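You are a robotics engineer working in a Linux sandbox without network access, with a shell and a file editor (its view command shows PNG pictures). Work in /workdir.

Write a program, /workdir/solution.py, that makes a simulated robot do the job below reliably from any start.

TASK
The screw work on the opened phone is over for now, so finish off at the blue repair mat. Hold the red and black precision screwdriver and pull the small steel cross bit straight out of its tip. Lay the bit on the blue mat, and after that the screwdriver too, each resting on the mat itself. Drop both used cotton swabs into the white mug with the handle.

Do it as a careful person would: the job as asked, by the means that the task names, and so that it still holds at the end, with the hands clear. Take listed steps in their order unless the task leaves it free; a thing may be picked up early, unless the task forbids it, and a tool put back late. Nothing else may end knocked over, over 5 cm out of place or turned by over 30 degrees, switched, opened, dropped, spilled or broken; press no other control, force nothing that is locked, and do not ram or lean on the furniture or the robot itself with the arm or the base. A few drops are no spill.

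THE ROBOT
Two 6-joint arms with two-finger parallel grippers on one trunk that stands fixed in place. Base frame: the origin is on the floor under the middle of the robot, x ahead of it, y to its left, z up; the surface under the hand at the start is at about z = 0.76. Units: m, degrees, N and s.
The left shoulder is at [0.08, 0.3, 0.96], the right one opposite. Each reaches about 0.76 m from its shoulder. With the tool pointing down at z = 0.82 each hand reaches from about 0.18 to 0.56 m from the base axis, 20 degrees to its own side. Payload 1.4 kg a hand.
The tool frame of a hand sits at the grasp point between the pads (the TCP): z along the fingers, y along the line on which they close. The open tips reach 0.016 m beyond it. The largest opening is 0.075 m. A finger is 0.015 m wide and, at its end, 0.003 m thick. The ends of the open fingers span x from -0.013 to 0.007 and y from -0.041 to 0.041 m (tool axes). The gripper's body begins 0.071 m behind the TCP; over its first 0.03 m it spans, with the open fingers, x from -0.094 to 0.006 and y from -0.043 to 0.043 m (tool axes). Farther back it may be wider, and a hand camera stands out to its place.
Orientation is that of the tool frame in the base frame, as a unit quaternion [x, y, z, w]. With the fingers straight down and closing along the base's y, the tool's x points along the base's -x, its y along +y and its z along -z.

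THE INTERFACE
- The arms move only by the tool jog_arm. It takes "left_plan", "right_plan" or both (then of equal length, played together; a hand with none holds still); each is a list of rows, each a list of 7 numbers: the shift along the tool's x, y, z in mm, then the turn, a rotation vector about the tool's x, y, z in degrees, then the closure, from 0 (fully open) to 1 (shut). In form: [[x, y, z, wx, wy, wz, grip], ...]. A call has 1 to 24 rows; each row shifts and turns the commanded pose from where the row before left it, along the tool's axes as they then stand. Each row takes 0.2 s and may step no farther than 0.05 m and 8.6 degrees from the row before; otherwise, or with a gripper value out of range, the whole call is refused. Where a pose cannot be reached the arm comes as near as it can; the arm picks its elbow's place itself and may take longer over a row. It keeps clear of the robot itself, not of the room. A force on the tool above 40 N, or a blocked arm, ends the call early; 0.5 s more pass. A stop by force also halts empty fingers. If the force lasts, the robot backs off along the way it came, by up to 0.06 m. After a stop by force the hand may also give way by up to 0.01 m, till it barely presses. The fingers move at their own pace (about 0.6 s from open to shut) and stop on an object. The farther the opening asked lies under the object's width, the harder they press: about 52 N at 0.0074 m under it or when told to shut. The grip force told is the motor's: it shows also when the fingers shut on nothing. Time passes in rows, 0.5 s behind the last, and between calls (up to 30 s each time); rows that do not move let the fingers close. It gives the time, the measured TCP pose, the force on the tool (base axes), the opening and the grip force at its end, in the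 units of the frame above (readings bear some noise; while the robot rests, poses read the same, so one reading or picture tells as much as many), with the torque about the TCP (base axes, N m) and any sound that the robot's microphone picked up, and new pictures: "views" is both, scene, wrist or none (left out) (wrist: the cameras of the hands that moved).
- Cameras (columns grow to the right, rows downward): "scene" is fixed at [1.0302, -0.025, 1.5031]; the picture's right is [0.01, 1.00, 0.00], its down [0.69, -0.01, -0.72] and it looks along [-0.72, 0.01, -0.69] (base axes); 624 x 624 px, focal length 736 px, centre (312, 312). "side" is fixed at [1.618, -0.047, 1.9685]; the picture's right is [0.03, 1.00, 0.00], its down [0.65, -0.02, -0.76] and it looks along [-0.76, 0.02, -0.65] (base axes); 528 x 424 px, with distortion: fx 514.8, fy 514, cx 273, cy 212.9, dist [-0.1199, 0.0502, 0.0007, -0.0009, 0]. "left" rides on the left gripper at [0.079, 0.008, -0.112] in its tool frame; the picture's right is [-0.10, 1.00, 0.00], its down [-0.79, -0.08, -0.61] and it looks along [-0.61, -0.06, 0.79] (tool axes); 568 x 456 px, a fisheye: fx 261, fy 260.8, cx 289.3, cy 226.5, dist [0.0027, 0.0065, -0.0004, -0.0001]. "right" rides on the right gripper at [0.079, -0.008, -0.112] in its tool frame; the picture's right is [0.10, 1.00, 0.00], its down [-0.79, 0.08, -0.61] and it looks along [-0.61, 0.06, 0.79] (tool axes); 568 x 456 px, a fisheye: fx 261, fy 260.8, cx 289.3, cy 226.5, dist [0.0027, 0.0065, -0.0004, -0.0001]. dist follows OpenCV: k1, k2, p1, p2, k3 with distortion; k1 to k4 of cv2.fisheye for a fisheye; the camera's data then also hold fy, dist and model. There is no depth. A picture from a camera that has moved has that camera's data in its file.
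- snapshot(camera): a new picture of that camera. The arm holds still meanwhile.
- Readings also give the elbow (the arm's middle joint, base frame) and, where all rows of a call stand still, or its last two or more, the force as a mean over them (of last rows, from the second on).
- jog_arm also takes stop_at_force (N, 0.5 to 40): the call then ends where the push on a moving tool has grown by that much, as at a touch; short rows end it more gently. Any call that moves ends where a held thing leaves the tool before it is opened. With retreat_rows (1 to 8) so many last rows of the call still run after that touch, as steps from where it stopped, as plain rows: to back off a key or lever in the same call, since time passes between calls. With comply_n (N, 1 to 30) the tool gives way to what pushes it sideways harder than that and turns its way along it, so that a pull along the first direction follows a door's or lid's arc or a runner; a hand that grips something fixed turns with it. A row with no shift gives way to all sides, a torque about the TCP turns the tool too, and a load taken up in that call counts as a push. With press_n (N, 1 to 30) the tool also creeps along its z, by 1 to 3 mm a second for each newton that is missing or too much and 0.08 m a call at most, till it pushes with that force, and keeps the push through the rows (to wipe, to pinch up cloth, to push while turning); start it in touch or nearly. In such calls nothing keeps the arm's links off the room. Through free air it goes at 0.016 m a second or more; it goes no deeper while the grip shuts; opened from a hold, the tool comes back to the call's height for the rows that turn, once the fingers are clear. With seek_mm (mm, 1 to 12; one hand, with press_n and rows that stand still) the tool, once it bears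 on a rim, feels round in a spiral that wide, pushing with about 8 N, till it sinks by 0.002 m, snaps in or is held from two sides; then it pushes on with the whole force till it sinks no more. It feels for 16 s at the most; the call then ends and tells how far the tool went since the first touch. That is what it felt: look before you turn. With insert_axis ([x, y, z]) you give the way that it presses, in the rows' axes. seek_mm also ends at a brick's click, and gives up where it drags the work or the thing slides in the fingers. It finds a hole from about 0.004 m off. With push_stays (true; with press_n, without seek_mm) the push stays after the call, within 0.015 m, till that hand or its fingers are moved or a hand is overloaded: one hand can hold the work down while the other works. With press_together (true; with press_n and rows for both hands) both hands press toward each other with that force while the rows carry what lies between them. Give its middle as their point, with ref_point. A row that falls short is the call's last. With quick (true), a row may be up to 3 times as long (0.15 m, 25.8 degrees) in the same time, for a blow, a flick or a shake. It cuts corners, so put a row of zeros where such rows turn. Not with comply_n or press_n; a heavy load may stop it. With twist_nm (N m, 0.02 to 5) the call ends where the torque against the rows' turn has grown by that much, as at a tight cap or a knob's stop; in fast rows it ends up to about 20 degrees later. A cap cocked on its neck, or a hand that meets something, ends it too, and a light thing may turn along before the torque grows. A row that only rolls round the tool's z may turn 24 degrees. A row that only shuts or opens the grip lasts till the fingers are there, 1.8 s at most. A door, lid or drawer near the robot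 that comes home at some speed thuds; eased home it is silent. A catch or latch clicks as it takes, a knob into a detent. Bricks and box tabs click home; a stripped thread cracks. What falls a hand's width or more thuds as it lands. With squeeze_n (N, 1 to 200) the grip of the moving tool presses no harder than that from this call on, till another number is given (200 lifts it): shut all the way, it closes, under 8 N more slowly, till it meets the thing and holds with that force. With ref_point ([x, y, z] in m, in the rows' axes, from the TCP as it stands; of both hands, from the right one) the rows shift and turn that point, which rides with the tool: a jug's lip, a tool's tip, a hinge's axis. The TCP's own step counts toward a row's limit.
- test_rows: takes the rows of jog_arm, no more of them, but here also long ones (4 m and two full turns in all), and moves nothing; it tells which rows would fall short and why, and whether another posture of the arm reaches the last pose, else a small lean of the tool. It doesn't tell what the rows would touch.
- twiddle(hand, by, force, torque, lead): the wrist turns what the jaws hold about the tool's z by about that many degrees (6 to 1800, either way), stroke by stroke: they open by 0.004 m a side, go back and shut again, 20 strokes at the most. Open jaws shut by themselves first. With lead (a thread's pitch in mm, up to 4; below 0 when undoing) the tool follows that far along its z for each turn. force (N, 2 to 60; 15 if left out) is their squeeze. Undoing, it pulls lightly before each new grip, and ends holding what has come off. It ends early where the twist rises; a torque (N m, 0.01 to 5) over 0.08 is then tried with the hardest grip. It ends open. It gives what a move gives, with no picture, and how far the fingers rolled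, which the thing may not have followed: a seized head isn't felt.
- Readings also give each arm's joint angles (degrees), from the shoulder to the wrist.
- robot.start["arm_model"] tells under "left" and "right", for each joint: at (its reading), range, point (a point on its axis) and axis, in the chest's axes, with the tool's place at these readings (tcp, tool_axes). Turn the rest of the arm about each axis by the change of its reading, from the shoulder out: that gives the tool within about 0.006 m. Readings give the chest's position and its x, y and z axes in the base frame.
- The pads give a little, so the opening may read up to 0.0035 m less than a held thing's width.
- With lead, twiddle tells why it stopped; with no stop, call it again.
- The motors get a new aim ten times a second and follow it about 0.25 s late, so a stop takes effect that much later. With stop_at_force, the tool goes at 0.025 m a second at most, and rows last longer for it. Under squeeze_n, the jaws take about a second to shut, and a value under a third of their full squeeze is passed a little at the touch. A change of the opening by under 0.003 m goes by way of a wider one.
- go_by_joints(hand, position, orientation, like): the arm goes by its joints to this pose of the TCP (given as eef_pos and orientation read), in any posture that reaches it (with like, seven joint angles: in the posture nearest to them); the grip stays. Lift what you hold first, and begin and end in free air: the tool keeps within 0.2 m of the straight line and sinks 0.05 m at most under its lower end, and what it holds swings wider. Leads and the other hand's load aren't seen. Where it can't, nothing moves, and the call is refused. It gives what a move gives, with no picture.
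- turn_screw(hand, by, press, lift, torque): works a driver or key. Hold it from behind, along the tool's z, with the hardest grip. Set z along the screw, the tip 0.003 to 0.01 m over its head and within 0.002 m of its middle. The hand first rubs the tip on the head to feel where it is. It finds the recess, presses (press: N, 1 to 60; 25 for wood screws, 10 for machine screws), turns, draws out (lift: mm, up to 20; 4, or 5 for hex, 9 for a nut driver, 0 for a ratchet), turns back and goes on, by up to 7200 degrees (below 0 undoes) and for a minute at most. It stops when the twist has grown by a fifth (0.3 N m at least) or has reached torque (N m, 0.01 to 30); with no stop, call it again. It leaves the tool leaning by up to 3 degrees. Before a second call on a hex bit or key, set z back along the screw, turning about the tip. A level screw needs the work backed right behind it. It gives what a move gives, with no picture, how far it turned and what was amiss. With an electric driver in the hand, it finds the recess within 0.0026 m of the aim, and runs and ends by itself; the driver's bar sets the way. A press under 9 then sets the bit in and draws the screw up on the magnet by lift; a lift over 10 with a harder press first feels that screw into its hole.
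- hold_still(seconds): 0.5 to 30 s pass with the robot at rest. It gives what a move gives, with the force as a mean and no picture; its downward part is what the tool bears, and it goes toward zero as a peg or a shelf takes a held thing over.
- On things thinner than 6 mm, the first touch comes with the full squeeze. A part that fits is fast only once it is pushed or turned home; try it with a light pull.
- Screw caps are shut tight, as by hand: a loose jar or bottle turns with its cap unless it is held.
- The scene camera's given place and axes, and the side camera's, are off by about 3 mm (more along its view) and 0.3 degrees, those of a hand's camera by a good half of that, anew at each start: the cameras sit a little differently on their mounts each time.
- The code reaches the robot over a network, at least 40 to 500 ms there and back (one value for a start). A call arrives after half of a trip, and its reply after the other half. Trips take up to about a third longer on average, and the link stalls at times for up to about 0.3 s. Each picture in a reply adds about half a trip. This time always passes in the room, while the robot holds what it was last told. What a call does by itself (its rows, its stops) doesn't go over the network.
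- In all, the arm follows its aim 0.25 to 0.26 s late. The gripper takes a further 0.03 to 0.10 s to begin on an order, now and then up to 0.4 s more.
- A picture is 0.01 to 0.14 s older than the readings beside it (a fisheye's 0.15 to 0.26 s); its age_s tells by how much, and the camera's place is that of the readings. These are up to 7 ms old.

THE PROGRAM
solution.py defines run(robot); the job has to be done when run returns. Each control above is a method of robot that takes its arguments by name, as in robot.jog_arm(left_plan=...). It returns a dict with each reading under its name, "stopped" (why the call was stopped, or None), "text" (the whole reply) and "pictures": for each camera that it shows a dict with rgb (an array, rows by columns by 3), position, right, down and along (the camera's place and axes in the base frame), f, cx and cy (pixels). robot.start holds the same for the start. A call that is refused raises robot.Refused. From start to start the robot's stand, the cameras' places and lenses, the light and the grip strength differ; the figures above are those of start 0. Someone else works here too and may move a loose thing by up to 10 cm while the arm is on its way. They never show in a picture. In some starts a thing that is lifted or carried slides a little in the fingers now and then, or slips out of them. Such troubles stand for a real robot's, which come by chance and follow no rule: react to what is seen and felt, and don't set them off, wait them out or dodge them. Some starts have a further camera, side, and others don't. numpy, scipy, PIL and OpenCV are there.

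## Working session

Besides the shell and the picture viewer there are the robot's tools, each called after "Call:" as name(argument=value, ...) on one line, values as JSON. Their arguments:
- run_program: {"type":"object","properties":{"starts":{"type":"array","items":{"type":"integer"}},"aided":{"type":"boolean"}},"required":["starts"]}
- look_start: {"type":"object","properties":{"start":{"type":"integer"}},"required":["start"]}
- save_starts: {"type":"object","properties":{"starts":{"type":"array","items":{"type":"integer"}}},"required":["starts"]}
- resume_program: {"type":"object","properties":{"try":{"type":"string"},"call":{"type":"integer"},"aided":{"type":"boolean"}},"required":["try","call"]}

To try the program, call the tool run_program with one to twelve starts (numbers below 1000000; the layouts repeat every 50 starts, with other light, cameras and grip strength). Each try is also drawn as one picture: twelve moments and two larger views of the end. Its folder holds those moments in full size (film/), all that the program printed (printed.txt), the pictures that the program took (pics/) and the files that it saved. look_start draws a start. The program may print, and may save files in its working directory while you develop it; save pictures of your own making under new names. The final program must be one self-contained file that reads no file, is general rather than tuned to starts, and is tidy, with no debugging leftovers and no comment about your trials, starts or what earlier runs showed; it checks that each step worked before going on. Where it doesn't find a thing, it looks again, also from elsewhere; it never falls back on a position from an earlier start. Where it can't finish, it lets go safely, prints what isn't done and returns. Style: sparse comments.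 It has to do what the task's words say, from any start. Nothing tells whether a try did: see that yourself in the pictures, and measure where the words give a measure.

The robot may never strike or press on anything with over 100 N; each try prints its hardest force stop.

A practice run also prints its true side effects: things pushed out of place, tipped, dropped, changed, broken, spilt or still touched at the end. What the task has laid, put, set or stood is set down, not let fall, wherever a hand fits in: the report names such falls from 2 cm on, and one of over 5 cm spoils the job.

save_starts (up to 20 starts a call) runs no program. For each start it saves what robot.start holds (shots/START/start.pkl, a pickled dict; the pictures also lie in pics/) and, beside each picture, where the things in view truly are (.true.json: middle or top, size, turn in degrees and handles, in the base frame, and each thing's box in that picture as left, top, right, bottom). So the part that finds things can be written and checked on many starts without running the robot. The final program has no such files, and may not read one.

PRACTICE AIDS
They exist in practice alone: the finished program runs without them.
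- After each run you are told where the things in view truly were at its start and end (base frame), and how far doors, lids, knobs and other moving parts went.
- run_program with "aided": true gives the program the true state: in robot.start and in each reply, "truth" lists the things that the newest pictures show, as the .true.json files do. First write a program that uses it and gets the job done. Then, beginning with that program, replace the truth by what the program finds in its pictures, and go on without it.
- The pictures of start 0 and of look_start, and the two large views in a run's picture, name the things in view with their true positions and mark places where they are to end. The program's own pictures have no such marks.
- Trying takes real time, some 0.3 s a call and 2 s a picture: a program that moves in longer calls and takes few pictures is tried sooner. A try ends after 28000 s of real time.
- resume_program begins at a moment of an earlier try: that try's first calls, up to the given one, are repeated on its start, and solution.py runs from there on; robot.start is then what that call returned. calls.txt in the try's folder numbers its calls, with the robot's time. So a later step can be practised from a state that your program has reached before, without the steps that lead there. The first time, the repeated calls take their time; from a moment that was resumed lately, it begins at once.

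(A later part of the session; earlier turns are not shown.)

Call:
run_program(starts=[302,303,304,305,306,307,308,309,310,311,312,313])

```text
start 302: the program ran to its end; ended at 199 s after 131 calls; force stops 0; side effects: none; picture: runs/034_start302/film.png
truly, at the start (base frame, m): precision screwdriver middle [0.227, -0.216, 0.772], turned 10.0 degrees; silicone repair mat middle [0.368, 0.028, 0.763], turned -90.0 degrees; used cotton swab middle [0.409, 0.037, 0.765], turned -69.0 degrees; mug middle [0.608, 0.004, 0.808], turned -90.0 degrees; used cotton swab middle [0.37, 0.099, 0.765], turned 147.0 degrees; plastic spacer frame middle [0.345, 0.338, 0.857], turned -100.0 degrees; foam pad case lid middle [0.328, 0.345, 0.851], turned to -0.0 degrees (shut 0.0, open 170.0); pry pick case lid middle [0.332, 0.361, 0.873], turned to -0.0 degrees (shut 0.0, open 170.0); solder paste box middle [0.437, 0.351, 0.815], turned -81.0 degrees; pry pick case middle [0.332, 0.361, 0.862], turned -109.0 degrees; black foam pad middle [0.328, 0.345, 0.837], turned -109.0 degrees; foam pad case middle [0.328, 0.345, 0.84], turned -109.0 degrees; pry pick middle [0.362, 0.389, 0.855], turned -10.0 degrees; pry pick middle [0.31, 0.348, 0.855], turned -80.0 degrees; pry pick middle [0.315, 0.387, 0.855], turned 60.0 degrees; black extension lead middle [0.401, -0.278, 0.765]
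truly, at the end (base frame, m): precision screwdriver middle [0.348, -0.115, 0.771], turned 103.0 degrees; silicone repair mat middle [0.368, 0.028, 0.763], turned -90.0 degrees; used cotton swab middle [0.619, 0.014, 0.8], turned -31.0 degrees; mug middle [0.608, 0.004, 0.808], turned -90.0 degrees; used cotton swab middle [0.615, 0.021, 0.797], turned 156.0 degrees; plastic spacer frame middle [0.345, 0.338, 0.857], turned -100.0 degrees; pry pick case lid middle [0.332, 0.361, 0.873], turned to -0.0 degrees (shut 0.0, open 170.0); foam pad case lid middle [0.328, 0.345, 0.851], turned to -0.0 degrees (shut 0.0, open 170.0); pry pick case middle [0.332, 0.361, 0.862], turned -109.0 degrees; pry pick middle [0.362, 0.389, 0.855], turned -10.0 degrees; pry pick middle [0.31, 0.348, 0.855], turned -80.0 degrees; black foam pad middle [0.328, 0.345, 0.837], turned -109.0 degrees; foam pad case middle [0.328, 0.345, 0.84], turned -109.0 degrees; solder paste box middle [0.437, 0.351, 0.815], turned -81.0 degrees; pry pick middle [0.315, 0.387, 0.855], turned 60.0 degrees; multimeter box lid middle [0.298, 0.389, 0.83], turned to -0.0 degrees (shut 0.0, open 150.0)
truly, parts that move: foam pad case lid turns from 0 (shut) to 170 (open) degrees: -0 at the start, -0 to -0 on the way, -0 at the end; pry pick case lid turns from 0 (shut) to 170 (open) degrees: -0 at the start, -0 to -0 on the way, -0 at the end; multimeter box lid turns from 0 (shut) to 150 (open) degrees: -0 at the start, -0 to -0 on the way, -0 at the end; tweezer leaf turns from 3 (shut) to 0 (open) degrees: 3.2 at the start, 3.2 to 3.2 on the way, 3.2 at the end; screwdriver swivel cap turns from 0 (shut) to 360 (open) degrees: 0 at the start, -0.6 to 0 on the way, -0.3 at the end; battery plug turns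 from 0 (shut) to 80 (open) degrees: -0 at the start, -0 to -0 on the way, -0 at the end; new battery plug turns from 0 (shut) to 80 (open) degrees: 80 at the start, 80 to 80 on the way, 80 at the end
The job is done.

start 303: the program ran to its end; ended at 206 s after 134 calls; force stops 0; side effects: none; picture: runs/034_start303/film.png
truly, at the start (base frame, m): precision screwdriver middle [0.227, -0.166, 0.772], turned 10.0 degrees; silicone repair mat middle [0.368, 0.078, 0.763], turned -90.0 degrees; used cotton swab middle [0.409, 0.087, 0.765], turned -69.0 degrees; mug middle [0.608, 0.054, 0.808], turned -90.0 degrees; used cotton swab middle [0.37, 0.149, 0.765], turned 147.0 degrees; wrapper scrap middle [0.389, -0.35, 0.791], turned -131.0 degrees; plastic spacer frame middle [0.345, 0.388, 0.857], turned -100.0 degrees; cracker middle [0.371, -0.365, 0.789], turned -133.0 degrees; cracker middle [0.37, -0.362, 0.784], turned -129.0 degrees; cracker middle [0.37, -0.36, 0.78], turned -131.0 degrees; foam pad case lid middle [0.328, 0.395, 0.851], turned to -0.0 degrees (shut 0.0, open 170.0); cracker middle [0.369, -0.357, 0.775], turned -134.0 degrees; cracker middle [0.369, -0.355, 0.771], turned -131.0 degrees; black foam pad middle [0.328, 0.395, 0.837], turned -109.0 degrees; scouring pad middle [0.449, 0.295, 0.77]; foam pad case middle [0.328, 0.395, 0.84], turned -109.0 degrees
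truly, at the end (base frame, m): precision screwdriver middle [0.344, -0.074, 0.771], turned 88.0 degrees; silicone repair mat middle [0.368, 0.078, 0.763], turned -90.0 degrees; used cotton swab middle [0.617, 0.063, 0.799], turned -29.0 degrees; mug middle [0.608, 0.054, 0.808], turned -90.0 degrees; used cotton swab middle [0.617, 0.069, 0.798], turned 159.0 degrees; plastic spacer frame middle [0.345, 0.388, 0.857], turned -100.0 degrees; pry pick case lid middle [0.332, 0.411, 0.873], turned to -0.0 degrees (shut 0.0, open 170.0); foam pad case lid middle [0.328, 0.395, 0.851], turned to -0.0 degrees (shut 0.0, open 170.0); pry pick case middle [0.332, 0.411, 0.862], turned -109.0 degrees; wrapper scrap middle [0.389, -0.35, 0.791], turned -131.0 degrees; black foam pad middle [0.328, 0.395, 0.837], turned -109.0 degrees; foam pad case middle [0.328, 0.395, 0.84], turned -109.0 degrees; cracker middle [0.371, -0.365, 0.789], turned -133.0 degrees; pry pick middle [0.362, 0.439, 0.855], turned -10.0 degrees; cracker middle [0.37, -0.362, 0.784], turned -129.0 degrees; solder paste box middle [0.437, 0.401, 0.815], turned -81.0 degrees
truly, parts that move: foam pad case lid turns from 0 (shut) to 170 (open) degrees: -0 at the start, -0 to -0 on the way, -0 at the end; pry pick case lid turns from 0 (shut) to 170 (open) degrees: -0 at the start, -0 to -0 on the way, -0 at the end; tweezer leaf turns from 3 (shut) to 0 (open) degrees: 3.2 at the start, 3.2 to 3.2 on the way, 3.2 at the end; screwdriver swivel cap turns from 0 (shut) to 360 (open) degrees: 0 at the start, -2.6 to 0.5 on the way, 0.5 at the end; battery plug turns from 0 (shut) to 80 (open) degrees: -0 at the start, -0 to -0 on the way, -0 at the end; new battery plug turns from 0 (shut) to 80 (open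) degrees: 80 at the start, 80 to 80 on the way, 80 at the end
The job is done.

start 304: the program ran to its end; ended at 215 s after 131 calls; force stops 0; side effects: none; picture: runs/034_start304/film.png
truly, at the start (base frame, m): precision screwdriver middle [0.277, -0.166, 0.772], turned 10.0 degrees; silicone repair mat middle [0.418, 0.078, 0.763], turned -90.0 degrees; used cotton swab middle [0.459, 0.087, 0.765], turned -69.0 degrees; mug middle [0.658, 0.054, 0.808], turned -90.0 degrees; used cotton swab middle [0.42, 0.149, 0.765], turned 147.0 degrees; pry pick middle [0.36, 0.398, 0.855], turned -80.0 degrees; wrapper scrap middle [0.439, -0.35, 0.791], turned -131.0 degrees; cracker middle [0.421, -0.365, 0.789], turned -133.0 degrees; cracker middle [0.42, -0.362, 0.784], turned -129.0 degrees; cracker middle [0.42, -0.36, 0.78], turned -131.0 degrees; foam pad case lid middle [0.378, 0.395, 0.851], turned to -0.0 degrees (shut 0.0, open 170.0); cracker middle [0.419, -0.357, 0.775], turned -134.0 degrees; cracker middle [0.419, -0.355, 0.771], turned -131.0 degrees; plastic spacer frame middle [0.395, 0.388, 0.857], turned -100.0 degrees; black foam pad middle [0.378, 0.395, 0.837], turned -109.0 degrees; foam pad case middle [0.378, 0.395, 0.84], turned -109.0 degrees
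truly, at the end (base frame, m): precision screwdriver middle [0.397, -0.07, 0.771], turned 102.0 degrees; silicone repair mat middle [0.418, 0.078, 0.763], turned -90.0 degrees; used cotton swab middle [0.666, 0.062, 0.799], turned -27.0 degrees; mug middle [0.658, 0.054, 0.808], turned -90.0 degrees; used cotton swab middle [0.662, 0.065, 0.799], turned 156.0 degrees; pry pick middle [0.36, 0.398, 0.855], turned -80.0 degrees; foam pad case lid middle [0.378, 0.395, 0.851], turned to -0.0 degrees (shut 0.0, open 170.0); plastic spacer frame middle [0.395, 0.388, 0.857], turned -100.0 degrees; pry pick case lid middle [0.382, 0.411, 0.873], turned to -0.0 degrees (shut 0.0, open 170.0); pry pick case middle [0.382, 0.411, 0.862], turned -109.0 degrees; black foam pad middle [0.378, 0.395, 0.837], turned -109.0 degrees; foam pad case middle [0.378, 0.395, 0.84], turned -109.0 degrees; wrapper scrap middle [0.439, -0.35, 0.791], turned -131.0 degrees; cracker middle [0.421, -0.365, 0.789], turned -133.0 degrees; cracker middle [0.42, -0.362, 0.784], turned -129.0 degrees; pry pick middle [0.365, 0.437, 0.855], turned 60.0 degrees
truly, parts that move: foam pad case lid turns from 0 (shut) to 170 (open) degrees: -0 at the start, -0 to -0 on the way, -0 at the end; pry pick case lid turns from 0 (shut) to 170 (open) degrees: -0 at the start, -0 to -0 on the way, -0 at the end; tweezer leaf turns from 3 (shut) to 0 (open) degrees: 3.2 at the start, 3.2 to 3.2 on the way, 3.2 at the end; screwdriver swivel cap turns from 0 (shut) to 360 (open) degrees: 0 at the start, -5.3 to 0 on the way, -1.8 at the end; battery plug turns from 0 (shut) to 80 (open) degrees: -0 at the start, -0 to -0 on the way, -0 at the end; new battery plug turns from 0 (shut) to 80 (open) degrees: 80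 at the start, 80 to 80 on the way, 80 at the end
The job is done.

start 305: the program ran to its end; ended at 224 s after 134 calls; force stops 0; side effects: none; picture: runs/034_start305/film.png
truly, at the start (base frame, m): precision screwdriver middle [0.277, -0.216, 0.772], turned 10.0 degrees; silicone repair mat middle [0.418, 0.028, 0.763], turned -90.0 degrees; used cotton swab middle [0.459, 0.037, 0.765], turned -69.0 degrees; mug middle [0.658, 0.004, 0.808], turned -90.0 degrees; used cotton swab middle [0.42, 0.099, 0.765], turned 147.0 degrees; pry pick middle [0.36, 0.348, 0.855], turned -80.0 degrees; foam pad case lid middle [0.378, 0.345, 0.851], turned to -0.0 degrees (shut 0.0, open 170.0); black foam pad middle [0.378, 0.345, 0.837], turned -109.0 degrees; foam pad case middle [0.378, 0.345, 0.84], turned -109.0 degrees; pry pick case lid middle [0.382, 0.361, 0.873], turned to -0.0 degrees (shut 0.0, open 170.0); plastic spacer frame middle [0.395, 0.338, 0.857], turned -100.0 degrees; pry pick case middle [0.382, 0.361, 0.862], turned -109.0 degrees; pry pick middle [0.365, 0.387, 0.855], turned 60.0 degrees; multimeter box lid middle [0.348, 0.389, 0.83], turned to -0.0 degrees (shut 0.0, open 150.0); black extension lead middle [0.451, -0.278, 0.765]; pry pick middle [0.412, 0.389, 0.855], turned -10.0 degrees
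truly, at the end (base frame, m): precision screwdriver middle [0.397, -0.114, 0.771], turned 103.0 degrees; silicone repair mat middle [0.418, 0.028, 0.763], turned -90.0 degrees; used cotton swab middle [0.669, 0.015, 0.799], turned -33.0 degrees; mug middle [0.658, 0.004, 0.808], turned -90.0 degrees; used cotton swab middle [0.658, 0.023, 0.787], turned 166.0 degrees; pry pick middle [0.36, 0.348, 0.855], turned -80.0 degrees; pry pick case lid middle [0.382, 0.361, 0.873], turned to -0.0 degrees (shut 0.0, open 170.0); foam pad case lid middle [0.378, 0.345, 0.851], turned to -0.0 degrees (shut 0.0, open 170.0); plastic spacer frame middle [0.395, 0.338, 0.857], turned -100.0 degrees; pry pick case middle [0.382, 0.361, 0.862], turned -109.0 degrees; black foam pad middle [0.378, 0.345, 0.837], turned -109.0 degrees; pry pick middle [0.365, 0.387, 0.855], turned 60.0 degrees; foam pad case middle [0.378, 0.345, 0.84], turned -109.0 degrees; multimeter box lid middle [0.348, 0.389, 0.83], turned to -0.0 degrees (shut 0.0, open 150.0); pry pick middle [0.412, 0.389, 0.855], turned -10.0 degrees; multimeter box middle [0.348, 0.389, 0.794], turned -88.0 degrees
truly, parts that move: foam pad case lid turns from 0 (shut) to 170 (open) degrees: -0 at the start, -0 to -0 on the way, -0 at the end; pry pick case lid turns from 0 (shut) to 170 (open) degrees: -0 at the start, -0 to -0 on the way, -0 at the end; multimeter box lid turns from 0 (shut) to 150 (open) degrees: -0 at the start, -0 to -0 on the way, -0 at the end; tweezer leaf turns from 3 (shut) to 0 (open) degrees: 3.2 at the start, 3.2 to 3.2 on the way, 3.2 at the end; screwdriver swivel cap turns from 0 (shut) to 360 (open) degrees: 0 at the start, -0.4 to 0.2 on the way, 0.1 at the end; battery plug turns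 from 0 (shut) to 80 (open) degrees: -0 at the start, -0 to -0 on the way, -0 at the end; new battery plug turns from 0 (shut) to 80 (open) degrees: 80 at the start, 80 to 80 on the way, 80 at the end
The job is done.

start 306: the program ran to its end; ended at 227 s after 130 calls; force stops 0; side effects: none; picture: runs/034_start306/film.png
truly, at the start (base frame, m): precision screwdriver middle [0.327, -0.166, 0.772], turned 10.0 degrees; silicone repair mat middle [0.468, 0.078, 0.763], turned -90.0 degrees; used cotton swab middle [0.509, 0.087, 0.765], turned -69.0 degrees; mug middle [0.708, 0.054, 0.808], turned -90.0 degrees; used cotton swab middle [0.47, 0.149, 0.765], turned 147.0 degrees; pry pick middle [0.41, 0.398, 0.855], turned -80.0 degrees; plastic spacer frame middle [0.445, 0.388, 0.857], turned -100.0 degrees; foam pad case lid middle [0.428, 0.395, 0.851], turned to -0.0 degrees (shut 0.0, open 170.0); black foam pad middle [0.428, 0.395, 0.837], turned -109.0 degrees; foam pad case middle [0.428, 0.395, 0.84], turned -109.0 degrees; pry pick case lid middle [0.432, 0.411, 0.873], turned to -0.0 degrees (shut 0.0, open 170.0); pry pick case middle [0.432, 0.411, 0.862], turned -109.0 degrees; thin black cable middle [0.373, -0.25, 0.763]; cracker middle [0.471, -0.365, 0.789], turned -133.0 degrees; cracker middle [0.47, -0.362, 0.784], turned -129.0 degrees; cracker middle [0.47, -0.36, 0.78], turned -131.0 degrees
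truly, at the end (base frame, m): precision screwdriver middle [0.445, -0.074, 0.771], turned 88.0 degrees; silicone repair mat middle [0.468, 0.078, 0.763], turned -90.0 degrees; used cotton swab middle [0.72, 0.062, 0.801], turned -25.0 degrees; mug middle [0.708, 0.054, 0.808], turned -90.0 degrees; used cotton swab middle [0.708, 0.071, 0.787], turned 172.0 degrees; plastic spacer frame middle [0.445, 0.388, 0.857], turned -100.0 degrees; pry pick middle [0.41, 0.398, 0.855], turned -80.0 degrees; pry pick case lid middle [0.432, 0.411, 0.873], turned to -0.0 degrees (shut 0.0, open 170.0); foam pad case lid middle [0.428, 0.395, 0.851], turned to -0.0 degrees (shut 0.0, open 170.0); pry pick case middle [0.432, 0.411, 0.862], turned -109.0 degrees; black foam pad middle [0.428, 0.395, 0.837], turned -109.0 degrees; foam pad case middle [0.428, 0.395, 0.84], turned -109.0 degrees; pry pick middle [0.415, 0.437, 0.855], turned 60.0 degrees; pry pick middle [0.462, 0.439, 0.855], turned -10.0 degrees; multimeter box lid middle [0.398, 0.439, 0.83], turned to -0.0 degrees (shut 0.0, open 150.0); cracker middle [0.471, -0.365, 0.789], turned -133.0 degrees
truly, parts that move: foam pad case lid turns from 0 (shut) to 170 (open) degrees: -0 at the start, -0 to -0 on the way, -0 at the end; pry pick case lid turns from 0 (shut) to 170 (open) degrees: -0 at the start, -0 to -0 on the way, -0 at the end; multimeter box lid turns from 0 (shut) to 150 (open) degrees: -0 at the start, -0 to -0 on the way, -0 at the end; tweezer leaf turns from 3 (shut) to 0 (open) degrees: 3.2 at the start, 3.2 to 3.2 on the way, 3.2 at the end; screwdriver swivel cap turns from 0 (shut) to 360 (open) degrees: 0 at the start, -2 to 0.8 on the way, 0.8 at the end; battery plug turns from 0 (shut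) to 80 (open) degrees: -0 at the start, -0 to -0 on the way, -0 at the end; new battery plug turns from 0 (shut) to 80 (open) degrees: 80 at the start, 80 to 80 on the way, 80 at the end
The job is done.

start 307: the program ran to its end; ended at 266 s after 130 calls; force stops 0; side effects: none; picture: runs/034_start307/film.png
truly, at the start (base frame, m): precision screwdriver middle [0.227, -0.216, 0.772], turned 10.0 degrees; silicone repair mat middle [0.368, 0.028, 0.763], turned -90.0 degrees; used cotton swab middle [0.409, 0.037, 0.765], turned -69.0 degrees; mug middle [0.608, 0.004, 0.808], turned -90.0 degrees; used cotton swab middle [0.37, 0.099, 0.765], turned 147.0 degrees; plastic spacer frame middle [0.345, 0.338, 0.857], turned -100.0 degrees; foam pad case lid middle [0.328, 0.345, 0.851], turned to -0.0 degrees (shut 0.0, open 170.0); solder paste box middle [0.437, 0.351, 0.815], turned -81.0 degrees; pry pick case lid middle [0.332, 0.361, 0.873], turned to -0.0 degrees (shut 0.0, open 170.0); black foam pad middle [0.328, 0.345, 0.837], turned -109.0 degrees; foam pad case middle [0.328, 0.345, 0.84], turned -109.0 degrees; pry pick case middle [0.332, 0.361, 0.862], turned -109.0 degrees; pry pick middle [0.362, 0.389, 0.855], turned -10.0 degrees; pry pick middle [0.31, 0.348, 0.855], turned -80.0 degrees; pry pick middle [0.315, 0.387, 0.855], turned 60.0 degrees; black extension lead middle [0.401, -0.278, 0.765]
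truly, at the end (base frame, m): precision screwdriver middle [0.347, -0.12, 0.771], turned 103.0 degrees; silicone repair mat middle [0.368, 0.028, 0.763], turned -90.0 degrees; used cotton swab middle [0.62, 0.012, 0.8], turned -33.0 degrees; mug middle [0.608, 0.004, 0.808], turned -90.0 degrees; used cotton swab middle [0.612, 0.014, 0.8], turned 154.0 degrees; plastic spacer frame middle [0.345, 0.338, 0.857], turned -100.0 degrees; pry pick case lid middle [0.332, 0.361, 0.873], turned to -0.0 degrees (shut 0.0, open 170.0); pry pick case middle [0.332, 0.361, 0.862], turned -109.0 degrees; pry pick middle [0.362, 0.389, 0.855], turned -10.0 degrees; foam pad case lid middle [0.328, 0.345, 0.851], turned to -0.0 degrees (shut 0.0, open 170.0); black foam pad middle [0.328, 0.345, 0.837], turned -109.0 degrees; foam pad case middle [0.328, 0.345, 0.84], turned -109.0 degrees; pry pick middle [0.31, 0.348, 0.855], turned -80.0 degrees; solder paste box middle [0.437, 0.351, 0.815], turned -81.0 degrees; pry pick middle [0.315, 0.387, 0.855], turned 60.0 degrees; tool case lid middle [0.455, 0.39, 0.801], turned to -0.0 degrees (shut 0.0, open 110.0)
truly, parts that move: foam pad case lid turns from 0 (shut) to 170 (open) degrees: -0 at the start, -0 to -0 on the way, -0 at the end; pry pick case lid turns from 0 (shut) to 170 (open) degrees: -0 at the start, -0 to -0 on the way, -0 at the end; tool case lid turns from 0 (shut) to 110 (open) degrees: -0 at the start, -0 to -0 on the way, -0 at the end; tweezer leaf turns from 3 (shut) to 0 (open) degrees: 3.2 at the start, 3.2 to 3.2 on the way, 3.2 at the end; screwdriver swivel cap turns from 0 (shut) to 360 (open) degrees: 0 at the start, -0.5 to 0.3 on the way, 0.3 at the end; battery plug turns from 0 (shut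) to 80 (open) degrees: -0 at the start, -0 to -0 on the way, -0 at the end; new battery plug turns from 0 (shut) to 80 (open) degrees: 80 at the start, 80 to 80 on the way, 80 at the end
The job is done.

start 308: the program ran to its end; ended at 274 s after 148 calls; force stops 0; side effects: none; picture: runs/034_start308/film.png
truly, at the start (base frame, m): precision screwdriver middle [0.227, -0.166, 0.772], turned 10.0 degrees; silicone repair mat middle [0.368, 0.078, 0.763], turned -90.0 degrees; used cotton swab middle [0.409, 0.087, 0.765], turned -69.0 degrees; mug middle [0.608, 0.054, 0.808], turned -90.0 degrees; used cotton swab middle [0.37, 0.149, 0.765], turned 147.0 degrees; wrapper scrap middle [0.389, -0.35, 0.791], turned -131.0 degrees; plastic spacer frame middle [0.345, 0.388, 0.857], turned -100.0 degrees; cracker middle [0.371, -0.365, 0.789], turned -133.0 degrees; cracker middle [0.37, -0.362, 0.784], turned -129.0 degrees; cracker middle [0.37, -0.36, 0.78], turned -131.0 degrees; foam pad case lid middle [0.328, 0.395, 0.851], turned to -0.0 degrees (shut 0.0, open 170.0); cracker middle [0.369, -0.357, 0.775], turned -134.0 degrees; scouring pad middle [0.449, 0.295, 0.77]; cracker middle [0.369, -0.355, 0.771], turned -131.0 degrees; black foam pad middle [0.328, 0.395, 0.837], turned -109.0 degrees; foam pad case middle [0.328, 0.395, 0.84], turned -109.0 degrees
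truly, at the end (base frame, m): precision screwdriver middle [0.341, -0.075, 0.771], turned 87.0 degrees; silicone repair mat middle [0.368, 0.078, 0.763], turned -90.0 degrees; used cotton swab middle [0.615, 0.062, 0.798], turned -27.0 degrees; mug middle [0.608, 0.054, 0.808], turned -90.0 degrees; used cotton swab middle [0.608, 0.071, 0.787], turned 168.0 degrees; plastic spacer frame middle [0.345, 0.388, 0.857], turned -100.0 degrees; pry pick case lid middle [0.332, 0.411, 0.873], turned to -0.0 degrees (shut 0.0, open 170.0); foam pad case lid middle [0.328, 0.395, 0.851], turned to -0.0 degrees (shut 0.0, open 170.0); pry pick case middle [0.332, 0.411, 0.862], turned -109.0 degrees; black foam pad middle [0.328, 0.395, 0.837], turned -109.0 degrees; wrapper scrap middle [0.389, -0.35, 0.791], turned -131.0 degrees; foam pad case middle [0.328, 0.395, 0.84], turned -109.0 degrees; cracker middle [0.371, -0.365, 0.789], turned -133.0 degrees; solder paste box middle [0.437, 0.401, 0.815], turned -81.0 degrees; cracker middle [0.37, -0.362, 0.784], turned -129.0 degrees; cracker middle [0.37, -0.36, 0.78], turned -131.0 degrees
truly, parts that move: foam pad case lid turns from 0 (shut) to 170 (open) degrees: -0 at the start, -0 to -0 on the way, -0 at the end; pry pick case lid turns from 0 (shut) to 170 (open) degrees: -0 at the start, -0 to -0 on the way, -0 at the end; tweezer leaf turns from 3 (shut) to 0 (open) degrees: 3.2 at the start, 3.2 to 3.2 on the way, 3.2 at the end; screwdriver swivel cap turns from 0 (shut) to 360 (open) degrees: 0 at the start, -1.9 to 0 on the way, -1.5 at the end; battery plug turns from 0 (shut) to 80 (open) degrees: -0 at the start, -0 to -0 on the way, -0 at the end; new battery plug turns from 0 (shut) to 80 (open) degrees: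 80 at the start, 80 to 80 on the way, 80 at the end
drop_swabs: it is no longer where it was seen
The job is done.

start 309: the program ran to its end; ended at 214 s after 132 calls; force stops 0; side effects: none; picture: runs/034_start309/film.png
truly, at the start (base frame, m): precision screwdriver middle [0.277, -0.166, 0.772], turned 10.0 degrees; silicone repair mat middle [0.418, 0.078, 0.763], turned -90.0 degrees; used cotton swab middle [0.459, 0.087, 0.765], turned -69.0 degrees; mug middle [0.658, 0.054, 0.808], turned -90.0 degrees; used cotton swab middle [0.42, 0.149, 0.765], turned 147.0 degrees; wrapper scrap middle [0.439, -0.35, 0.791], turned -131.0 degrees; pry pick middle [0.36, 0.398, 0.855], turned -80.0 degrees; cracker middle [0.421, -0.365, 0.789], turned -133.0 degrees; cracker middle [0.42, -0.362, 0.784], turned -129.0 degrees; cracker middle [0.42, -0.36, 0.78], turned -131.0 degrees; cracker middle [0.419, -0.357, 0.775], turned -134.0 degrees; foam pad case lid middle [0.378, 0.395, 0.851], turned to -0.0 degrees (shut 0.0, open 170.0); cracker middle [0.419, -0.355, 0.771], turned -131.0 degrees; plastic spacer frame middle [0.395, 0.388, 0.857], turned -100.0 degrees; cracker middle [0.418, -0.352, 0.766], turned -131.0 degrees; plate middle [0.397, -0.368, 0.774], turned -90.0 degrees
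truly, at the end (base frame, m): precision screwdriver middle [0.396, -0.076, 0.771], turned 95.0 degrees; silicone repair mat middle [0.418, 0.078, 0.763], turned -90.0 degrees; used cotton swab middle [0.666, 0.061, 0.799], turned -26.0 degrees; mug middle [0.658, 0.054, 0.808], turned -90.0 degrees; used cotton swab middle [0.658, 0.071, 0.787], turned 175.0 degrees; pry pick middle [0.36, 0.398, 0.855], turned -80.0 degrees; foam pad case lid middle [0.378, 0.395, 0.851], turned to -0.0 degrees (shut 0.0, open 170.0); pry pick case lid middle [0.382, 0.411, 0.873], turned to -0.0 degrees (shut 0.0, open 170.0); plastic spacer frame middle [0.395, 0.388, 0.857], turned -100.0 degrees; pry pick case middle [0.382, 0.411, 0.862], turned -109.0 degrees; black foam pad middle [0.378, 0.395, 0.837], turned -109.0 degrees; foam pad case middle [0.378, 0.395, 0.84], turned -109.0 degrees; wrapper scrap middle [0.439, -0.35, 0.791], turned -131.0 degrees; cracker middle [0.421, -0.365, 0.789], turned -133.0 degrees; pry pick middle [0.365, 0.437, 0.855], turned 60.0 degrees; cracker middle [0.42, -0.362, 0.784], turned -129.0 degrees
truly, parts that move: foam pad case lid turns from 0 (shut) to 170 (open) degrees: -0 at the start, -0 to -0 on the way, -0 at the end; pry pick case lid turns from 0 (shut) to 170 (open) degrees: -0 at the start, -0 to -0 on the way, -0 at the end; tweezer leaf turns from 3 (shut) to 0 (open) degrees: 3.2 at the start, 3.2 to 3.2 on the way, 3.2 at the end; screwdriver swivel cap turns from 0 (shut) to 360 (open) degrees: 0 at the start, -0.2 to 1.2 on the way, -0.2 at the end; battery plug turns from 0 (shut) to 80 (open) degrees: -0 at the start, -0 to -0 on the way, -0 at the end; new battery plug turns from 0 (shut) to 80 (open) degrees: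 80 at the start, 80 to 80 on the way, 80 at the end
The job is done.

start 310: the program ran to its end; ended at 235 s after 134 calls; force stops 0; side effects: none; picture: runs/034_start310/film.png
truly, at the start (base frame, m): precision screwdriver middle [0.277, -0.216, 0.772], turned 10.0 degrees; silicone repair mat middle [0.418, 0.028, 0.763], turned -90.0 degrees; used cotton swab middle [0.459, 0.037, 0.765], turned -69.0 degrees; mug middle [0.658, 0.004, 0.808], turned -90.0 degrees; used cotton swab middle [0.42, 0.099, 0.765], turned 147.0 degrees; pry pick middle [0.36, 0.348, 0.855], turned -80.0 degrees; foam pad case lid middle [0.378, 0.345, 0.851], turned to -0.0 degrees (shut 0.0, open 170.0); black foam pad middle [0.378, 0.345, 0.837], turned -109.0 degrees; foam pad case middle [0.378, 0.345, 0.84], turned -109.0 degrees; pry pick case lid middle [0.382, 0.361, 0.873], turned to -0.0 degrees (shut 0.0, open 170.0); plastic spacer frame middle [0.395, 0.338, 0.857], turned -100.0 degrees; pry pick case middle [0.382, 0.361, 0.862], turned -109.0 degrees; pry pick middle [0.365, 0.387, 0.855], turned 60.0 degrees; multimeter box lid middle [0.348, 0.389, 0.83], turned to -0.0 degrees (shut 0.0, open 150.0); black extension lead middle [0.451, -0.278, 0.765]; pry pick middle [0.412, 0.389, 0.855], turned -10.0 degrees
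truly, at the end (base frame, m): precision screwdriver middle [0.397, -0.125, 0.771], turned 96.0 degrees; silicone repair mat middle [0.418, 0.028, 0.763], turned -90.0 degrees; used cotton swab middle [0.667, 0.012, 0.799], turned -31.0 degrees; mug middle [0.658, 0.004, 0.808], turned -90.0 degrees; used cotton swab middle [0.668, 0.01, 0.811], turned 148.0 degrees; pry pick middle [0.36, 0.348, 0.855], turned -80.0 degrees; pry pick case lid middle [0.382, 0.361, 0.873], turned to -0.0 degrees (shut 0.0, open 170.0); foam pad case lid middle [0.378, 0.345, 0.851], turned to -0.0 degrees (shut 0.0, open 170.0); plastic spacer frame middle [0.395, 0.338, 0.857], turned -100.0 degrees; pry pick case middle [0.382, 0.361, 0.862], turned -109.0 degrees; black foam pad middle [0.378, 0.345, 0.837], turned -109.0 degrees; foam pad case middle [0.378, 0.345, 0.84], turned -109.0 degrees; pry pick middle [0.365, 0.387, 0.855], turned 60.0 degrees; multimeter box lid middle [0.348, 0.389, 0.83], turned to -0.0 degrees (shut 0.0, open 150.0); pry pick middle [0.412, 0.389, 0.855], turned -10.0 degrees; wrapper scrap middle [0.439, -0.4, 0.791], turned -131.0 degrees
truly, parts that move: foam pad case lid turns from 0 (shut) to 170 (open) degrees: -0 at the start, -0 to -0 on the way, -0 at the end; pry pick case lid turns from 0 (shut) to 170 (open) degrees: -0 at the start, -0 to -0 on the way, -0 at the end; multimeter box lid turns from 0 (shut) to 150 (open) degrees: -0 at the start, -0 to -0 on the way, -0 at the end; tweezer leaf turns from 3 (shut) to 0 (open) degrees: 3.2 at the start, 3.2 to 3.2 on the way, 3.2 at the end; screwdriver swivel cap turns from 0 (shut) to 360 (open) degrees: 0 at the start, -1.8 to 0 on the way, -0.9 at the end; battery plug turns from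 0 (shut) to 80 (open) degrees: -0 at the start, -0 to -0 on the way, -0 at the end; new battery plug turns from 0 (shut) to 80 (open) degrees: 80 at the start, 80 to 80 on the way, 80 at the end
The job is done.

start 311: the program ran to its end; ended at 216 s after 133 calls; force stops 0; side effects: none; picture: runs/034_start311/film.png
truly, at the start (base frame, m): precision screwdriver middle [0.327, -0.166, 0.772], turned 10.0 degrees; silicone repair mat middle [0.468, 0.078, 0.763], turned -90.0 degrees; used cotton swab middle [0.509, 0.087, 0.765], turned -69.0 degrees; mug middle [0.708, 0.054, 0.808], turned -90.0 degrees; used cotton swab middle [0.47, 0.149, 0.765], turned 147.0 degrees; pry pick middle [0.41, 0.398, 0.855], turned -80.0 degrees; plastic spacer frame middle [0.445, 0.388, 0.857], turned -100.0 degrees; foam pad case lid middle [0.428, 0.395, 0.851], turned to -0.0 degrees (shut 0.0, open 170.0); black foam pad middle [0.428, 0.395, 0.837], turned -109.0 degrees; foam pad case middle [0.428, 0.395, 0.84], turned -109.0 degrees; pry pick case lid middle [0.432, 0.411, 0.873], turned to -0.0 degrees (shut 0.0, open 170.0); pry pick case middle [0.432, 0.411, 0.862], turned -109.0 degrees; thin black cable middle [0.373, -0.25, 0.763]; cracker middle [0.471, -0.365, 0.789], turned -133.0 degrees; pry pick middle [0.415, 0.437, 0.855], turned 60.0 degrees; cracker middle [0.47, -0.362, 0.784], turned -129.0 degrees
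truly, at the end (base frame, m): precision screwdriver middle [0.444, -0.079, 0.771], turned 89.0 degrees; silicone repair mat middle [0.468, 0.078, 0.763], turned -90.0 degrees; mug middle [0.708, 0.054, 0.808], turned -90.0 degrees; used cotton swab middle [0.712, 0.068, 0.8], turned 164.0 degrees; pry pick middle [0.41, 0.398, 0.855], turned -80.0 degrees; plastic spacer frame middle [0.445, 0.388, 0.857], turned -100.0 degrees; foam pad case lid middle [0.428, 0.395, 0.851], turned to -0.0 degrees (shut 0.0, open 170.0); pry pick case lid middle [0.432, 0.411, 0.873], turned to -0.0 degrees (shut 0.0, open 170.0); pry pick case middle [0.432, 0.411, 0.862], turned -109.0 degrees; black foam pad middle [0.428, 0.395, 0.837], turned -109.0 degrees; foam pad case middle [0.428, 0.395, 0.84], turned -109.0 degrees; pry pick middle [0.415, 0.437, 0.855], turned 60.0 degrees; pry pick middle [0.462, 0.439, 0.855], turned -10.0 degrees; cracker middle [0.471, -0.365, 0.789], turned -133.0 degrees; multimeter box lid middle [0.398, 0.439, 0.83], turned to -0.0 degrees (shut 0.0, open 150.0); cracker middle [0.47, -0.362, 0.784], turned -129.0 degrees
truly, parts that move: foam pad case lid turns from 0 (shut) to 170 (open) degrees: -0 at the start, -0 to -0 on the way, -0 at the end; pry pick case lid turns from 0 (shut) to 170 (open) degrees: -0 at the start, -0 to -0 on the way, -0 at the end; multimeter box lid turns from 0 (shut) to 150 (open) degrees: -0 at the start, -0 to -0 on the way, -0 at the end; tweezer leaf turns from 3 (shut) to 0 (open) degrees: 3.2 at the start, 3.2 to 3.2 on the way, 3.2 at the end; screwdriver swivel cap turns from 0 (shut) to 360 (open) degrees: 0 at the start, -1.7 to 5.9 on the way, 1.4 at the end; battery plug turns from 0 (shut) to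 80 (open) degrees: -0 at the start, -0 to -0 on the way, -0 at the end; new battery plug turns from 0 (shut) to 80 (open) degrees: 80 at the start, 80 to 80 on the way, 80 at the end
REBASE 70
The job is done.

start 312: the program ran to its end; ended at 239 s after 155 calls; force stops 0; side effects: none; picture: runs/034_start312/film.png
truly, at the start (base frame, m): precision screwdriver middle [0.227, -0.216, 0.772], turned 10.0 degrees; silicone repair mat middle [0.368, 0.028, 0.763], turned -90.0 degrees; used cotton swab middle [0.409, 0.037, 0.765], turned -69.0 degrees; mug middle [0.608, 0.004, 0.808], turned -90.0 degrees; used cotton swab middle [0.37, 0.099, 0.765], turned 147.0 degrees; plastic spacer frame middle [0.345, 0.338, 0.857], turned -100.0 degrees; foam pad case lid middle [0.328, 0.345, 0.851], turned to -0.0 degrees (shut 0.0, open 170.0); pry pick case lid middle [0.332, 0.361, 0.873], turned to -0.0 degrees (shut 0.0, open 170.0); pry pick case middle [0.332, 0.361, 0.862], turned -109.0 degrees; solder paste box middle [0.437, 0.351, 0.815], turned -81.0 degrees; black foam pad middle [0.328, 0.345, 0.837], turned -109.0 degrees; foam pad case middle [0.328, 0.345, 0.84], turned -109.0 degrees; pry pick middle [0.362, 0.389, 0.855], turned -10.0 degrees; pry pick middle [0.31, 0.348, 0.855], turned -80.0 degrees; pry pick middle [0.315, 0.387, 0.855], turned 60.0 degrees; black extension lead middle [0.401, -0.278, 0.765]
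truly, at the end (base frame, m): precision screwdriver middle [0.349, -0.113, 0.771], turned 103.0 degrees; silicone repair mat middle [0.368, 0.028, 0.763], turned -90.0 degrees; used cotton swab middle [0.617, 0.013, 0.799], turned -31.0 degrees; mug middle [0.608, 0.004, 0.808], turned -90.0 degrees; plastic spacer frame middle [0.345, 0.338, 0.857], turned -100.0 degrees; pry pick case lid middle [0.332, 0.361, 0.873], turned to -0.0 degrees (shut 0.0, open 170.0); foam pad case lid middle [0.328, 0.345, 0.851], turned to -0.0 degrees (shut 0.0, open 170.0); pry pick case middle [0.332, 0.361, 0.862], turned -109.0 degrees; pry pick middle [0.362, 0.389, 0.855], turned -10.0 degrees; black foam pad middle [0.328, 0.345, 0.837], turned -109.0 degrees; pry pick middle [0.31, 0.348, 0.855], turned -80.0 degrees; foam pad case middle [0.328, 0.345, 0.84], turned -109.0 degrees; solder paste box middle [0.437, 0.351, 0.815], turned -81.0 degrees; pry pick middle [0.315, 0.387, 0.855], turned 60.0 degrees; multimeter box lid middle [0.298, 0.389, 0.83], turned to -0.0 degrees (shut 0.0, open 150.0); tool case lid middle [0.455, 0.39, 0.801], turned to -0.0 degrees (shut 0.0, open 110.0)
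truly, parts that move: foam pad case lid turns from 0 (shut) to 170 (open) degrees: -0 at the start, -0 to -0 on the way, -0 at the end; pry pick case lid turns from 0 (shut) to 170 (open) degrees: -0 at the start, -0 to -0 on the way, -0 at the end; multimeter box lid turns from 0 (shut) to 150 (open) degrees: -0 at the start, -0 to -0 on the way, -0 at the end; tweezer leaf turns from 3 (shut) to 0 (open) degrees: 3.2 at the start, 3.2 to 3.2 on the way, 3.2 at the end; screwdriver swivel cap turns from 0 (shut) to 360 (open) degrees: 0 at the start, 0 to 0.8 on the way, 0.7 at the end; battery plug turns from 0 (shut) to 80 (open) degrees: -0 at the start, -0 to -0 on the way, -0 at the end; new battery plug turns from 0 (shut) to 80 (open) degrees: 80 at the start, 80 to 80 on the way, 80 at the end; tool case lid turns from 0 (shut) to 110 (open) degrees: -0 at the start, -0 to -0 on the way, -0 at the end
pull_bit: the fingers missed the bit
The job is done.

start 313: the program ran to its end; ended at 212 s after 131 calls; force stops 0; side effects: none; picture: runs/034_start313/film.png
truly, at the start (base frame, m): precision screwdriver middle [0.227, -0.166, 0.772], turned 10.0 degrees; silicone repair mat middle [0.368, 0.078, 0.763], turned -90.0 degrees; used cotton swab middle [0.409, 0.087, 0.765], turned -69.0 degrees; mug middle [0.608, 0.054, 0.808], turned -90.0 degrees; used cotton swab middle [0.37, 0.149, 0.765], turned 147.0 degrees; plastic spacer frame middle [0.345, 0.388, 0.857], turned -100.0 degrees; wrapper scrap middle [0.389, -0.35, 0.791], turned -131.0 degrees; cracker middle [0.371, -0.365, 0.789], turned -133.0 degrees; cracker middle [0.37, -0.362, 0.784], turned -129.0 degrees; foam pad case lid middle [0.328, 0.395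, 0.851], turned to -0.0 degrees (shut 0.0, open 170.0); cracker middle [0.37, -0.36, 0.78], turned -131.0 degrees; scouring pad middle [0.449, 0.295, 0.77]; cracker middle [0.369, -0.357, 0.775], turned -134.0 degrees; black foam pad middle [0.328, 0.395, 0.837], turned -109.0 degrees; foam pad case middle [0.328, 0.395, 0.84], turned -109.0 degrees; solder paste box middle [0.437, 0.401, 0.815], turned -81.0 degrees
truly, at the end (base frame, m): precision screwdriver middle [0.341, -0.079, 0.771], turned 91.0 degrees; silicone repair mat middle [0.368, 0.078, 0.763], turned -90.0 degrees; mug middle [0.608, 0.054, 0.808], turned -90.0 degrees; used cotton swab middle [0.608, 0.072, 0.787], turned 169.0 degrees; plastic spacer frame middle [0.345, 0.388, 0.857], turned -100.0 degrees; pry pick case lid middle [0.332, 0.411, 0.873], turned to -0.0 degrees (shut 0.0, open 170.0); foam pad case lid middle [0.328, 0.395, 0.851], turned to -0.0 degrees (shut 0.0, open 170.0); pry pick case middle [0.332, 0.411, 0.862], turned -109.0 degrees; black foam pad middle [0.328, 0.395, 0.837], turned -109.0 degrees; foam pad case middle [0.328, 0.395, 0.84], turned -109.0 degrees; pry pick middle [0.31, 0.398, 0.855], turned -80.0 degrees; wrapper scrap middle [0.389, -0.35, 0.791], turned -131.0 degrees; pry pick middle [0.362, 0.439, 0.855], turned -10.0 degrees; solder paste box middle [0.437, 0.401, 0.815], turned -81.0 degrees; cracker middle [0.371, -0.365, 0.789], turned -133.0 degrees; cracker middle [0.37, -0.362, 0.784], turned -129.0 degrees
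truly, parts that move: foam pad case lid turns from 0 (shut) to 170 (open) degrees: -0 at the start, -0 to -0 on the way, -0 at the end; pry pick case lid turns from 0 (shut) to 170 (open) degrees: -0 at the start, -0 to -0 on the way, -0 at the end; tweezer leaf turns from 3 (shut) to 0 (open) degrees: 3.2 at the start, 3.2 to 3.2 on the way, 3.2 at the end; screwdriver swivel cap turns from 0 (shut) to 360 (open) degrees: 0 at the start, 0 to 2 on the way, 0.6 at the end; battery plug turns from 0 (shut) to 80 (open) degrees: -0 at the start, -0 to -0 on the way, -0 at the end; new battery plug turns from 0 (shut) to 80 (open) degrees: 80 at the start, 80 to 80 on the way, 80 at the end
The job is done.
```

```bash
cd /workdir && cat mont.py show.py; echo; awk -F'[][]' '$2>=60 && $2<=75' runs/034_start311/dbg.txt | cut -c1-170; echo; awk -F'[][]' '$2>=22 && $2<=72' runs/034_start312/dbg.txt | cut -c1-170; ls runs/034_start312/film
```

```text
import sys,cv2,numpy as np
def mont(ims,cols,out,scale=1):
    h=max(i.shape[0] for i in ims);w=max(i.shape[1] for i in ims)
    rows=(len(ims)+cols-1)//cols
    M=np.zeros((rows*h,cols*w,3),np.uint8)
    for k,i in enumerate(ims):
        M[k//cols*h:k//cols*h+i.shape[0],k%cols*w:k%cols*w+i.shape[1]]=i
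    if scale!=1:M=cv2.resize(M,None,fx=scale,fy=scale,interpolation=cv2.INTER_CUBIC if scale>1 else cv2.INTER_AREA)
    cv2.imwrite(out,M)
if __name__=='__main__':
    mont([cv2.imread(f) for f in sys.argv[4:]],int(sys.argv[2]),sys.argv[1],float(sys.argv[3]))
import sys,pickle,glob;sys.path[:0]=['src','.']
from a_core import *
from mont import mont
def load(run):
    a,_,b=str(run).partition(':');f=glob.glob(f'runs/{int(a):03d}_start'+(b or '*'))[0];return pickle.load(open(f+'/log.pkl','rb'))
if __name__=='__main__':
    log,kept=load(sys.argv[1]);ims=[]
    crop=[int(x) for x in sys.argv[5].split(',')] if len(sys.argv)>5 else None
    for i in sys.argv[2].split(','):
        for k,p in log[int(i)][2]['pictures'].items():
            im=p['rgb'][...,::-1].copy()
            if crop:im=im[crop[1]:crop[3],crop[0]:crop[2]].copy()
            cv2.putText(im,i+k[0],(2,12),0,.4,(0,255,0));ims.append(im)
    mont(ims,int(sys.argv[3]),'tmp/a.png',float(sys.argv[4]))
def views(run):
    """registered hand views and fixed views of a run with the truth known at that call"""
    log,kept=load(run);K={c:o for c,n,o in kept if n=='view'}
    v0=View(log[0][2]['pictures']['scene']);mat=Mat.find([v0]);truth={};out=[]
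    for i,(n,k,r) in enumerate(log):
        seen={}
        for t in r.get('truth',[]): seen.setdefault(t['name'],[]).append(t)
        truth={**truth,**seen}
        for cam,p in r.get('pictures',{}).items():
            v=View(p)
            if cam in('scene','side'): mat.register(v,mat.middle,0.015,0.02)
            elif i in K: v.place,v.axes,v.registered=K[i][1],K[i][2],K[i][5];v.pose=K[i][3];v.opening=K[i][4]
            else: continue
            out.append((i,cam,v,truth))
    off=at_height(mat.middle-truth['silicone repair mat'][0]['centre'],0) if truth else None
    return mat,off,out

[60] move right (-15.0 -159.8 44.2) err (0.2 -0.1 0.4) F1 q [28 54 66 56 89 26] t 92.8
[61] look right ok jump (-1.1 -1.8 0.6) 0.4 mount (1.2 0.6 0.8) 2
[62] move right (-15.0 -159.8 28.2) err (-0.7 -0.5 -0.3) F1 q [28 55 68 52 90 25] t 95.2
[62] settle right (-0.7 0.5 -0.4) -> (-0.7 0.5 -0.4) 0
[63] move right (-15.0 -159.8 21.2) err (1.1 0.5 0.4) F8 q [28 56 68 51 90 26] t 97.1
[66] move right (-15.4 -157.5 37.2) err (-1.5 -0.7 -2.5) F8 q [28 54 67 54 89 26] t 101.8
[67] move right (-17.0 -158.2 77.2) err (0.6 0.7 0.9) F4 q [28 52 62 61 89 26] t 103.6
[67] LAY Rod((-26.8 -159.5 11.2) h180 s-0 L0)
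[68] look right ok jump (-0.8 1.0 -0.7) 0.3 mount (1.4 0.7 0.4) 3
[68] LAY_SCREWDRIVER None
[70] REBASE right (1.4 -148.6 176.6) go_by_joints 107.7
[70] move right (-17.2 -156.5 182.5) err (18.6 7.9 -5.9) F14 q [25 48 46 76 85 45] t 107.7
[71] move right (-73.6 -380.6 182.5) err (-0.7 -0.7 1.0) F7 q [ 0 17 91 64 91 -3] t 111.7
[72] move left (-20.5 135.1 136.0) err (0.4 0.3 -0.2) F2 q [13 26 91 49 92  0] t 113.7
[73] move left (20.0 110.0 136.0) err (0.4 0.3 0.3) F3 q [15 37 74 55 92  0] t 115.7
[74] look left ok jump (-0.2 0.4 -0.2) 0.2 mount (0.8 0.5 -0.5) 4
[74] FIND_SWAB Rod((41.4 7.8 5.0) h-69 s0 L75)
[75] move left (43.2 3.2 136.1) err (-2.4 1.2 -2.9) F6 q [ 27  52  48  68  84 -42] t 121.1

[22] move right (-142.6 -258.1 19.8) err (-2.1 -0.6 -0.4) F2 q [ 10   0 157  24  93 101] t 33.2
[23] SHUT right 0.0145 41.3
[23] TAKE Rod((-143.1 -243.2 12.8) h92 s4 L0) held Rod((15.8 0.0 6.5) h-0 s-4 L0)
[24] move right (-144.5 -259.0 28.4) err (2.1 -0.0 1.0) F1 q [ 10  -3 156  27  93 100] t 36.6
[25] move right (-125.1 -224.1 43.4) err (-0.4 -0.6 -0.4) F4 q [ 19   0 149  32  93 109] t 38.7
[25] TAKE_SCREWDRIVER None
[26] move right (145.7 -86.7 42.5) err (2.1 0.2 2.5) F1 q [17 50 83 19 62 44] t 43.3
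[26] OFFER_SCREWDRIVER None
[27] look right ok jump (0.9 -0.7 -0.8) 0.8 mount (0.8 -0.9 0.4) 2
[28] move left (-21.6 135.5 82.0) err (0.8 -0.2 1.2) F2 q [ 26  14 121  29  91   0] t 45.2
[29] move left (65.6 -13.9 82.0) err (0.8 0.4 -0.1) F2 q [23 41 96 16 51 23] t 48.4
[30] look left ok jump (-0.7 2.6 -6.1) 0.6 mount (-0.5 0.9 -0.9) 3
[31] look right ok jump (0.1 0.1 0.0) 0.1 mount (0.8 -0.9 0.4) 2
[31] SEE_HELD_SCREWDRIVER Rod((135.1 -77.4 37.4) h163 s-1 L0) False
[32] move left (69.2 -37.7 55.3) err (-1.0 0.1 0.2) F1 q [26 46 93 11 51 25] t 51.6
[32] settle left (-1.0 0.3 0.3) -> (-1.0 0.3 0.3) 0
[33] look left ok jump (0.4 0.6 -0.4) 0.1 mount (-0.4 0.9 -0.9) 4
[34] look right ok jump (-0.2 -0.1 0.1) 0.2 mount (0.8 -0.9 0.4) 2
[34] SEE_HELD_SCREWDRIVER Rod((135.1 -77.6 37.3) h163 s-1 L0) False
[35] move left (70.1 -51.3 43.0) err (-0.2 0.2 -0.1) F3 q [27 49 91 10 52 26] t 54.5
[35] settle left (-0.2 -0.2 0.1) -> (-0.2 -0.2 0.1) 0
[36] look left ok jump (-0.1 0.2 -0.2) 0.1 mount (-0.4 0.8 -1.0) 5
[37] look right ok jump (-0.2 0.1 0.1) 0 mount (0.8 -0.9 0.4) 2
[37] SEE_HELD_SCREWDRIVER Rod((136.0 -77.9 37.0) h164 s-0 L0) False
[41] settle left (-1.2 -0.7 0.6) -> (-0.3 -0.1 -0.2) 4
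[42] SHUT left 0.0069 48.1
[43] FAIL pull_bit the fingers missed the bit
[45] move left (69.2 -37.2 76.5) err (-1.7 0.8 -3.8) F1 q [26 43 92 14 52 25] t 66
[46] move left (67.5 -36.4 96.0) err (-0.9 0.6 -0.5) F4 q [26 41 91 18 52 25] t 67.6
[47] move left (-20.0 135.0 96.0) err (-0.7 0.4 1.0) F1 q [ 26  13 120  32  91   0] t 71.1
[48] move right (144.3 -88.2 42.5) err (-0.5 0.4 -0.4) F6 q [17 50 84 19 61 43] t 72.7
[48] OFFER_SCREWDRIVER None
[49] look right ok jump (0.4 -0.2 0.1) 0.1 mount (0.8 -0.9 0.4) 2
[50] move left (61.6 -12.8 97.0) err (-0.1 0.2 -2.1) F3 q [23 39 95 19 50 23] t 76.2
[51] move left (61.6 -12.8 80.7) err (-1.2 0.4 -2.1) F1 q [23 40 96 17 50 23] t 77.8
[52] look left ok jump (-0.4 -0.5 0.0) 0.1 mount (-0.4 0.8 -1.0) 5
[53] look right ok jump (-0.2 0.1 -0.1) 0.1 mount (0.8 -0.9 0.4) 2
[53] SEE_HELD_SCREWDRIVER Rod((130.6 -78.3 35.8) h164 s-0 L0) False
[54] move left (62.6 -38.5 54.2) err (0.2 -0.5 1.3) F2 q [26 45 94 11 52 26] t 80.9
[55] settle left (0.4 1.2 0.5) -> (-0.7 -0.3 0.2) 1
[56] look left ok jump (-0.3 -0.6 -0.0) 0.1 mount (-0.4 0.8 -1.0) 6
[57] look right ok jump (0.0 -0.0 0.1) 0.2 mount (0.8 -0.9 0.4) 2
[57] SEE_HELD_SCREWDRIVER Rod((131.0 -78.3 36.0) h164 s-0 L0) False
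[58] move left (63.9 -51.9 42.5) err (1.6 -0.7 1.5) F1 q [28 48 92  9 52 28] t 84.9
[59] settle left (1.9 1.2 0.4) -> (-0.2 -0.7 -0.1) 1
[60] look left ok jump (0.5 0.6 0.1) 0.1 mount (-0.4 0.8 -1.0) 7
[61] look right ok jump (-0.0 0.0 -0.1) 0.1 mount (0.8 -0.9 0.4) 2
[61] SEE_HELD_SCREWDRIVER Rod((132.1 -78.4 35.8) h164 s0 L0) False
[62] settle left (-0.7 -1.6 0.7) -> (-0.2 0.0 -0.4) 1
[63] NOTE heard: pop
[63] SHUT left 0.0032 56.4
[64] move left (31.6 -43.4 42.7) err (-1.5 0.8 -3.1) F2 q [ 29  43 104   2  53  28] t 92.9
[65] look left ok jump (0.1 0.5 -1.3) 0.3 mount (-0.4 0.8 -1.0) 7
[66] look right ok jump (0.1 -0.2 -0.1) 0.1 mount (0.8 -0.9 0.4) 2
[66] SEE_HELD_SCREWDRIVER Rod((130.5 -79.1 36.6) h163 s-0 L0) True
[66] DRAW_BIT_OUT None
[66] PULL_BIT None
[67] move right (144.9 -154.3 42.1) err (-2.2 0.4 -4.8) F2 q [ 9 49 87 22 58 35] t 96.2
[68] move left (17.8 -84.2 41.6) err (-0.6 -0.4 -0.2) F1 q [ 48  52  69  49 103  54] t 100
[69] look left ok jump (-1.1 -1.7 -0.5) 0.8 mount (-0.4 0.8 -1.0) 7
[70] move left (17.8 -84.2 25.6) err (-1.8 0.6 -1.6) F7 q [ 48  54  69  47 103  54] t 102.2
[70] settle left (-2.1 -0.8 -1.1) -> (-2.1 -0.8 -1.1) 0
[71] move left (17.8 -84.2 18.6) err (-1.6 0.5 4.5) F5 q [ 48  54  69  47 103  54] t 104
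00_0s.png
01_16s.png
02_31s.png
03_55s.png
04_71s.png
05_88s.png
06_106s.png
07_125s.png
08_150s.png
09_183s.png
10_211s.png
11_239s.png
```

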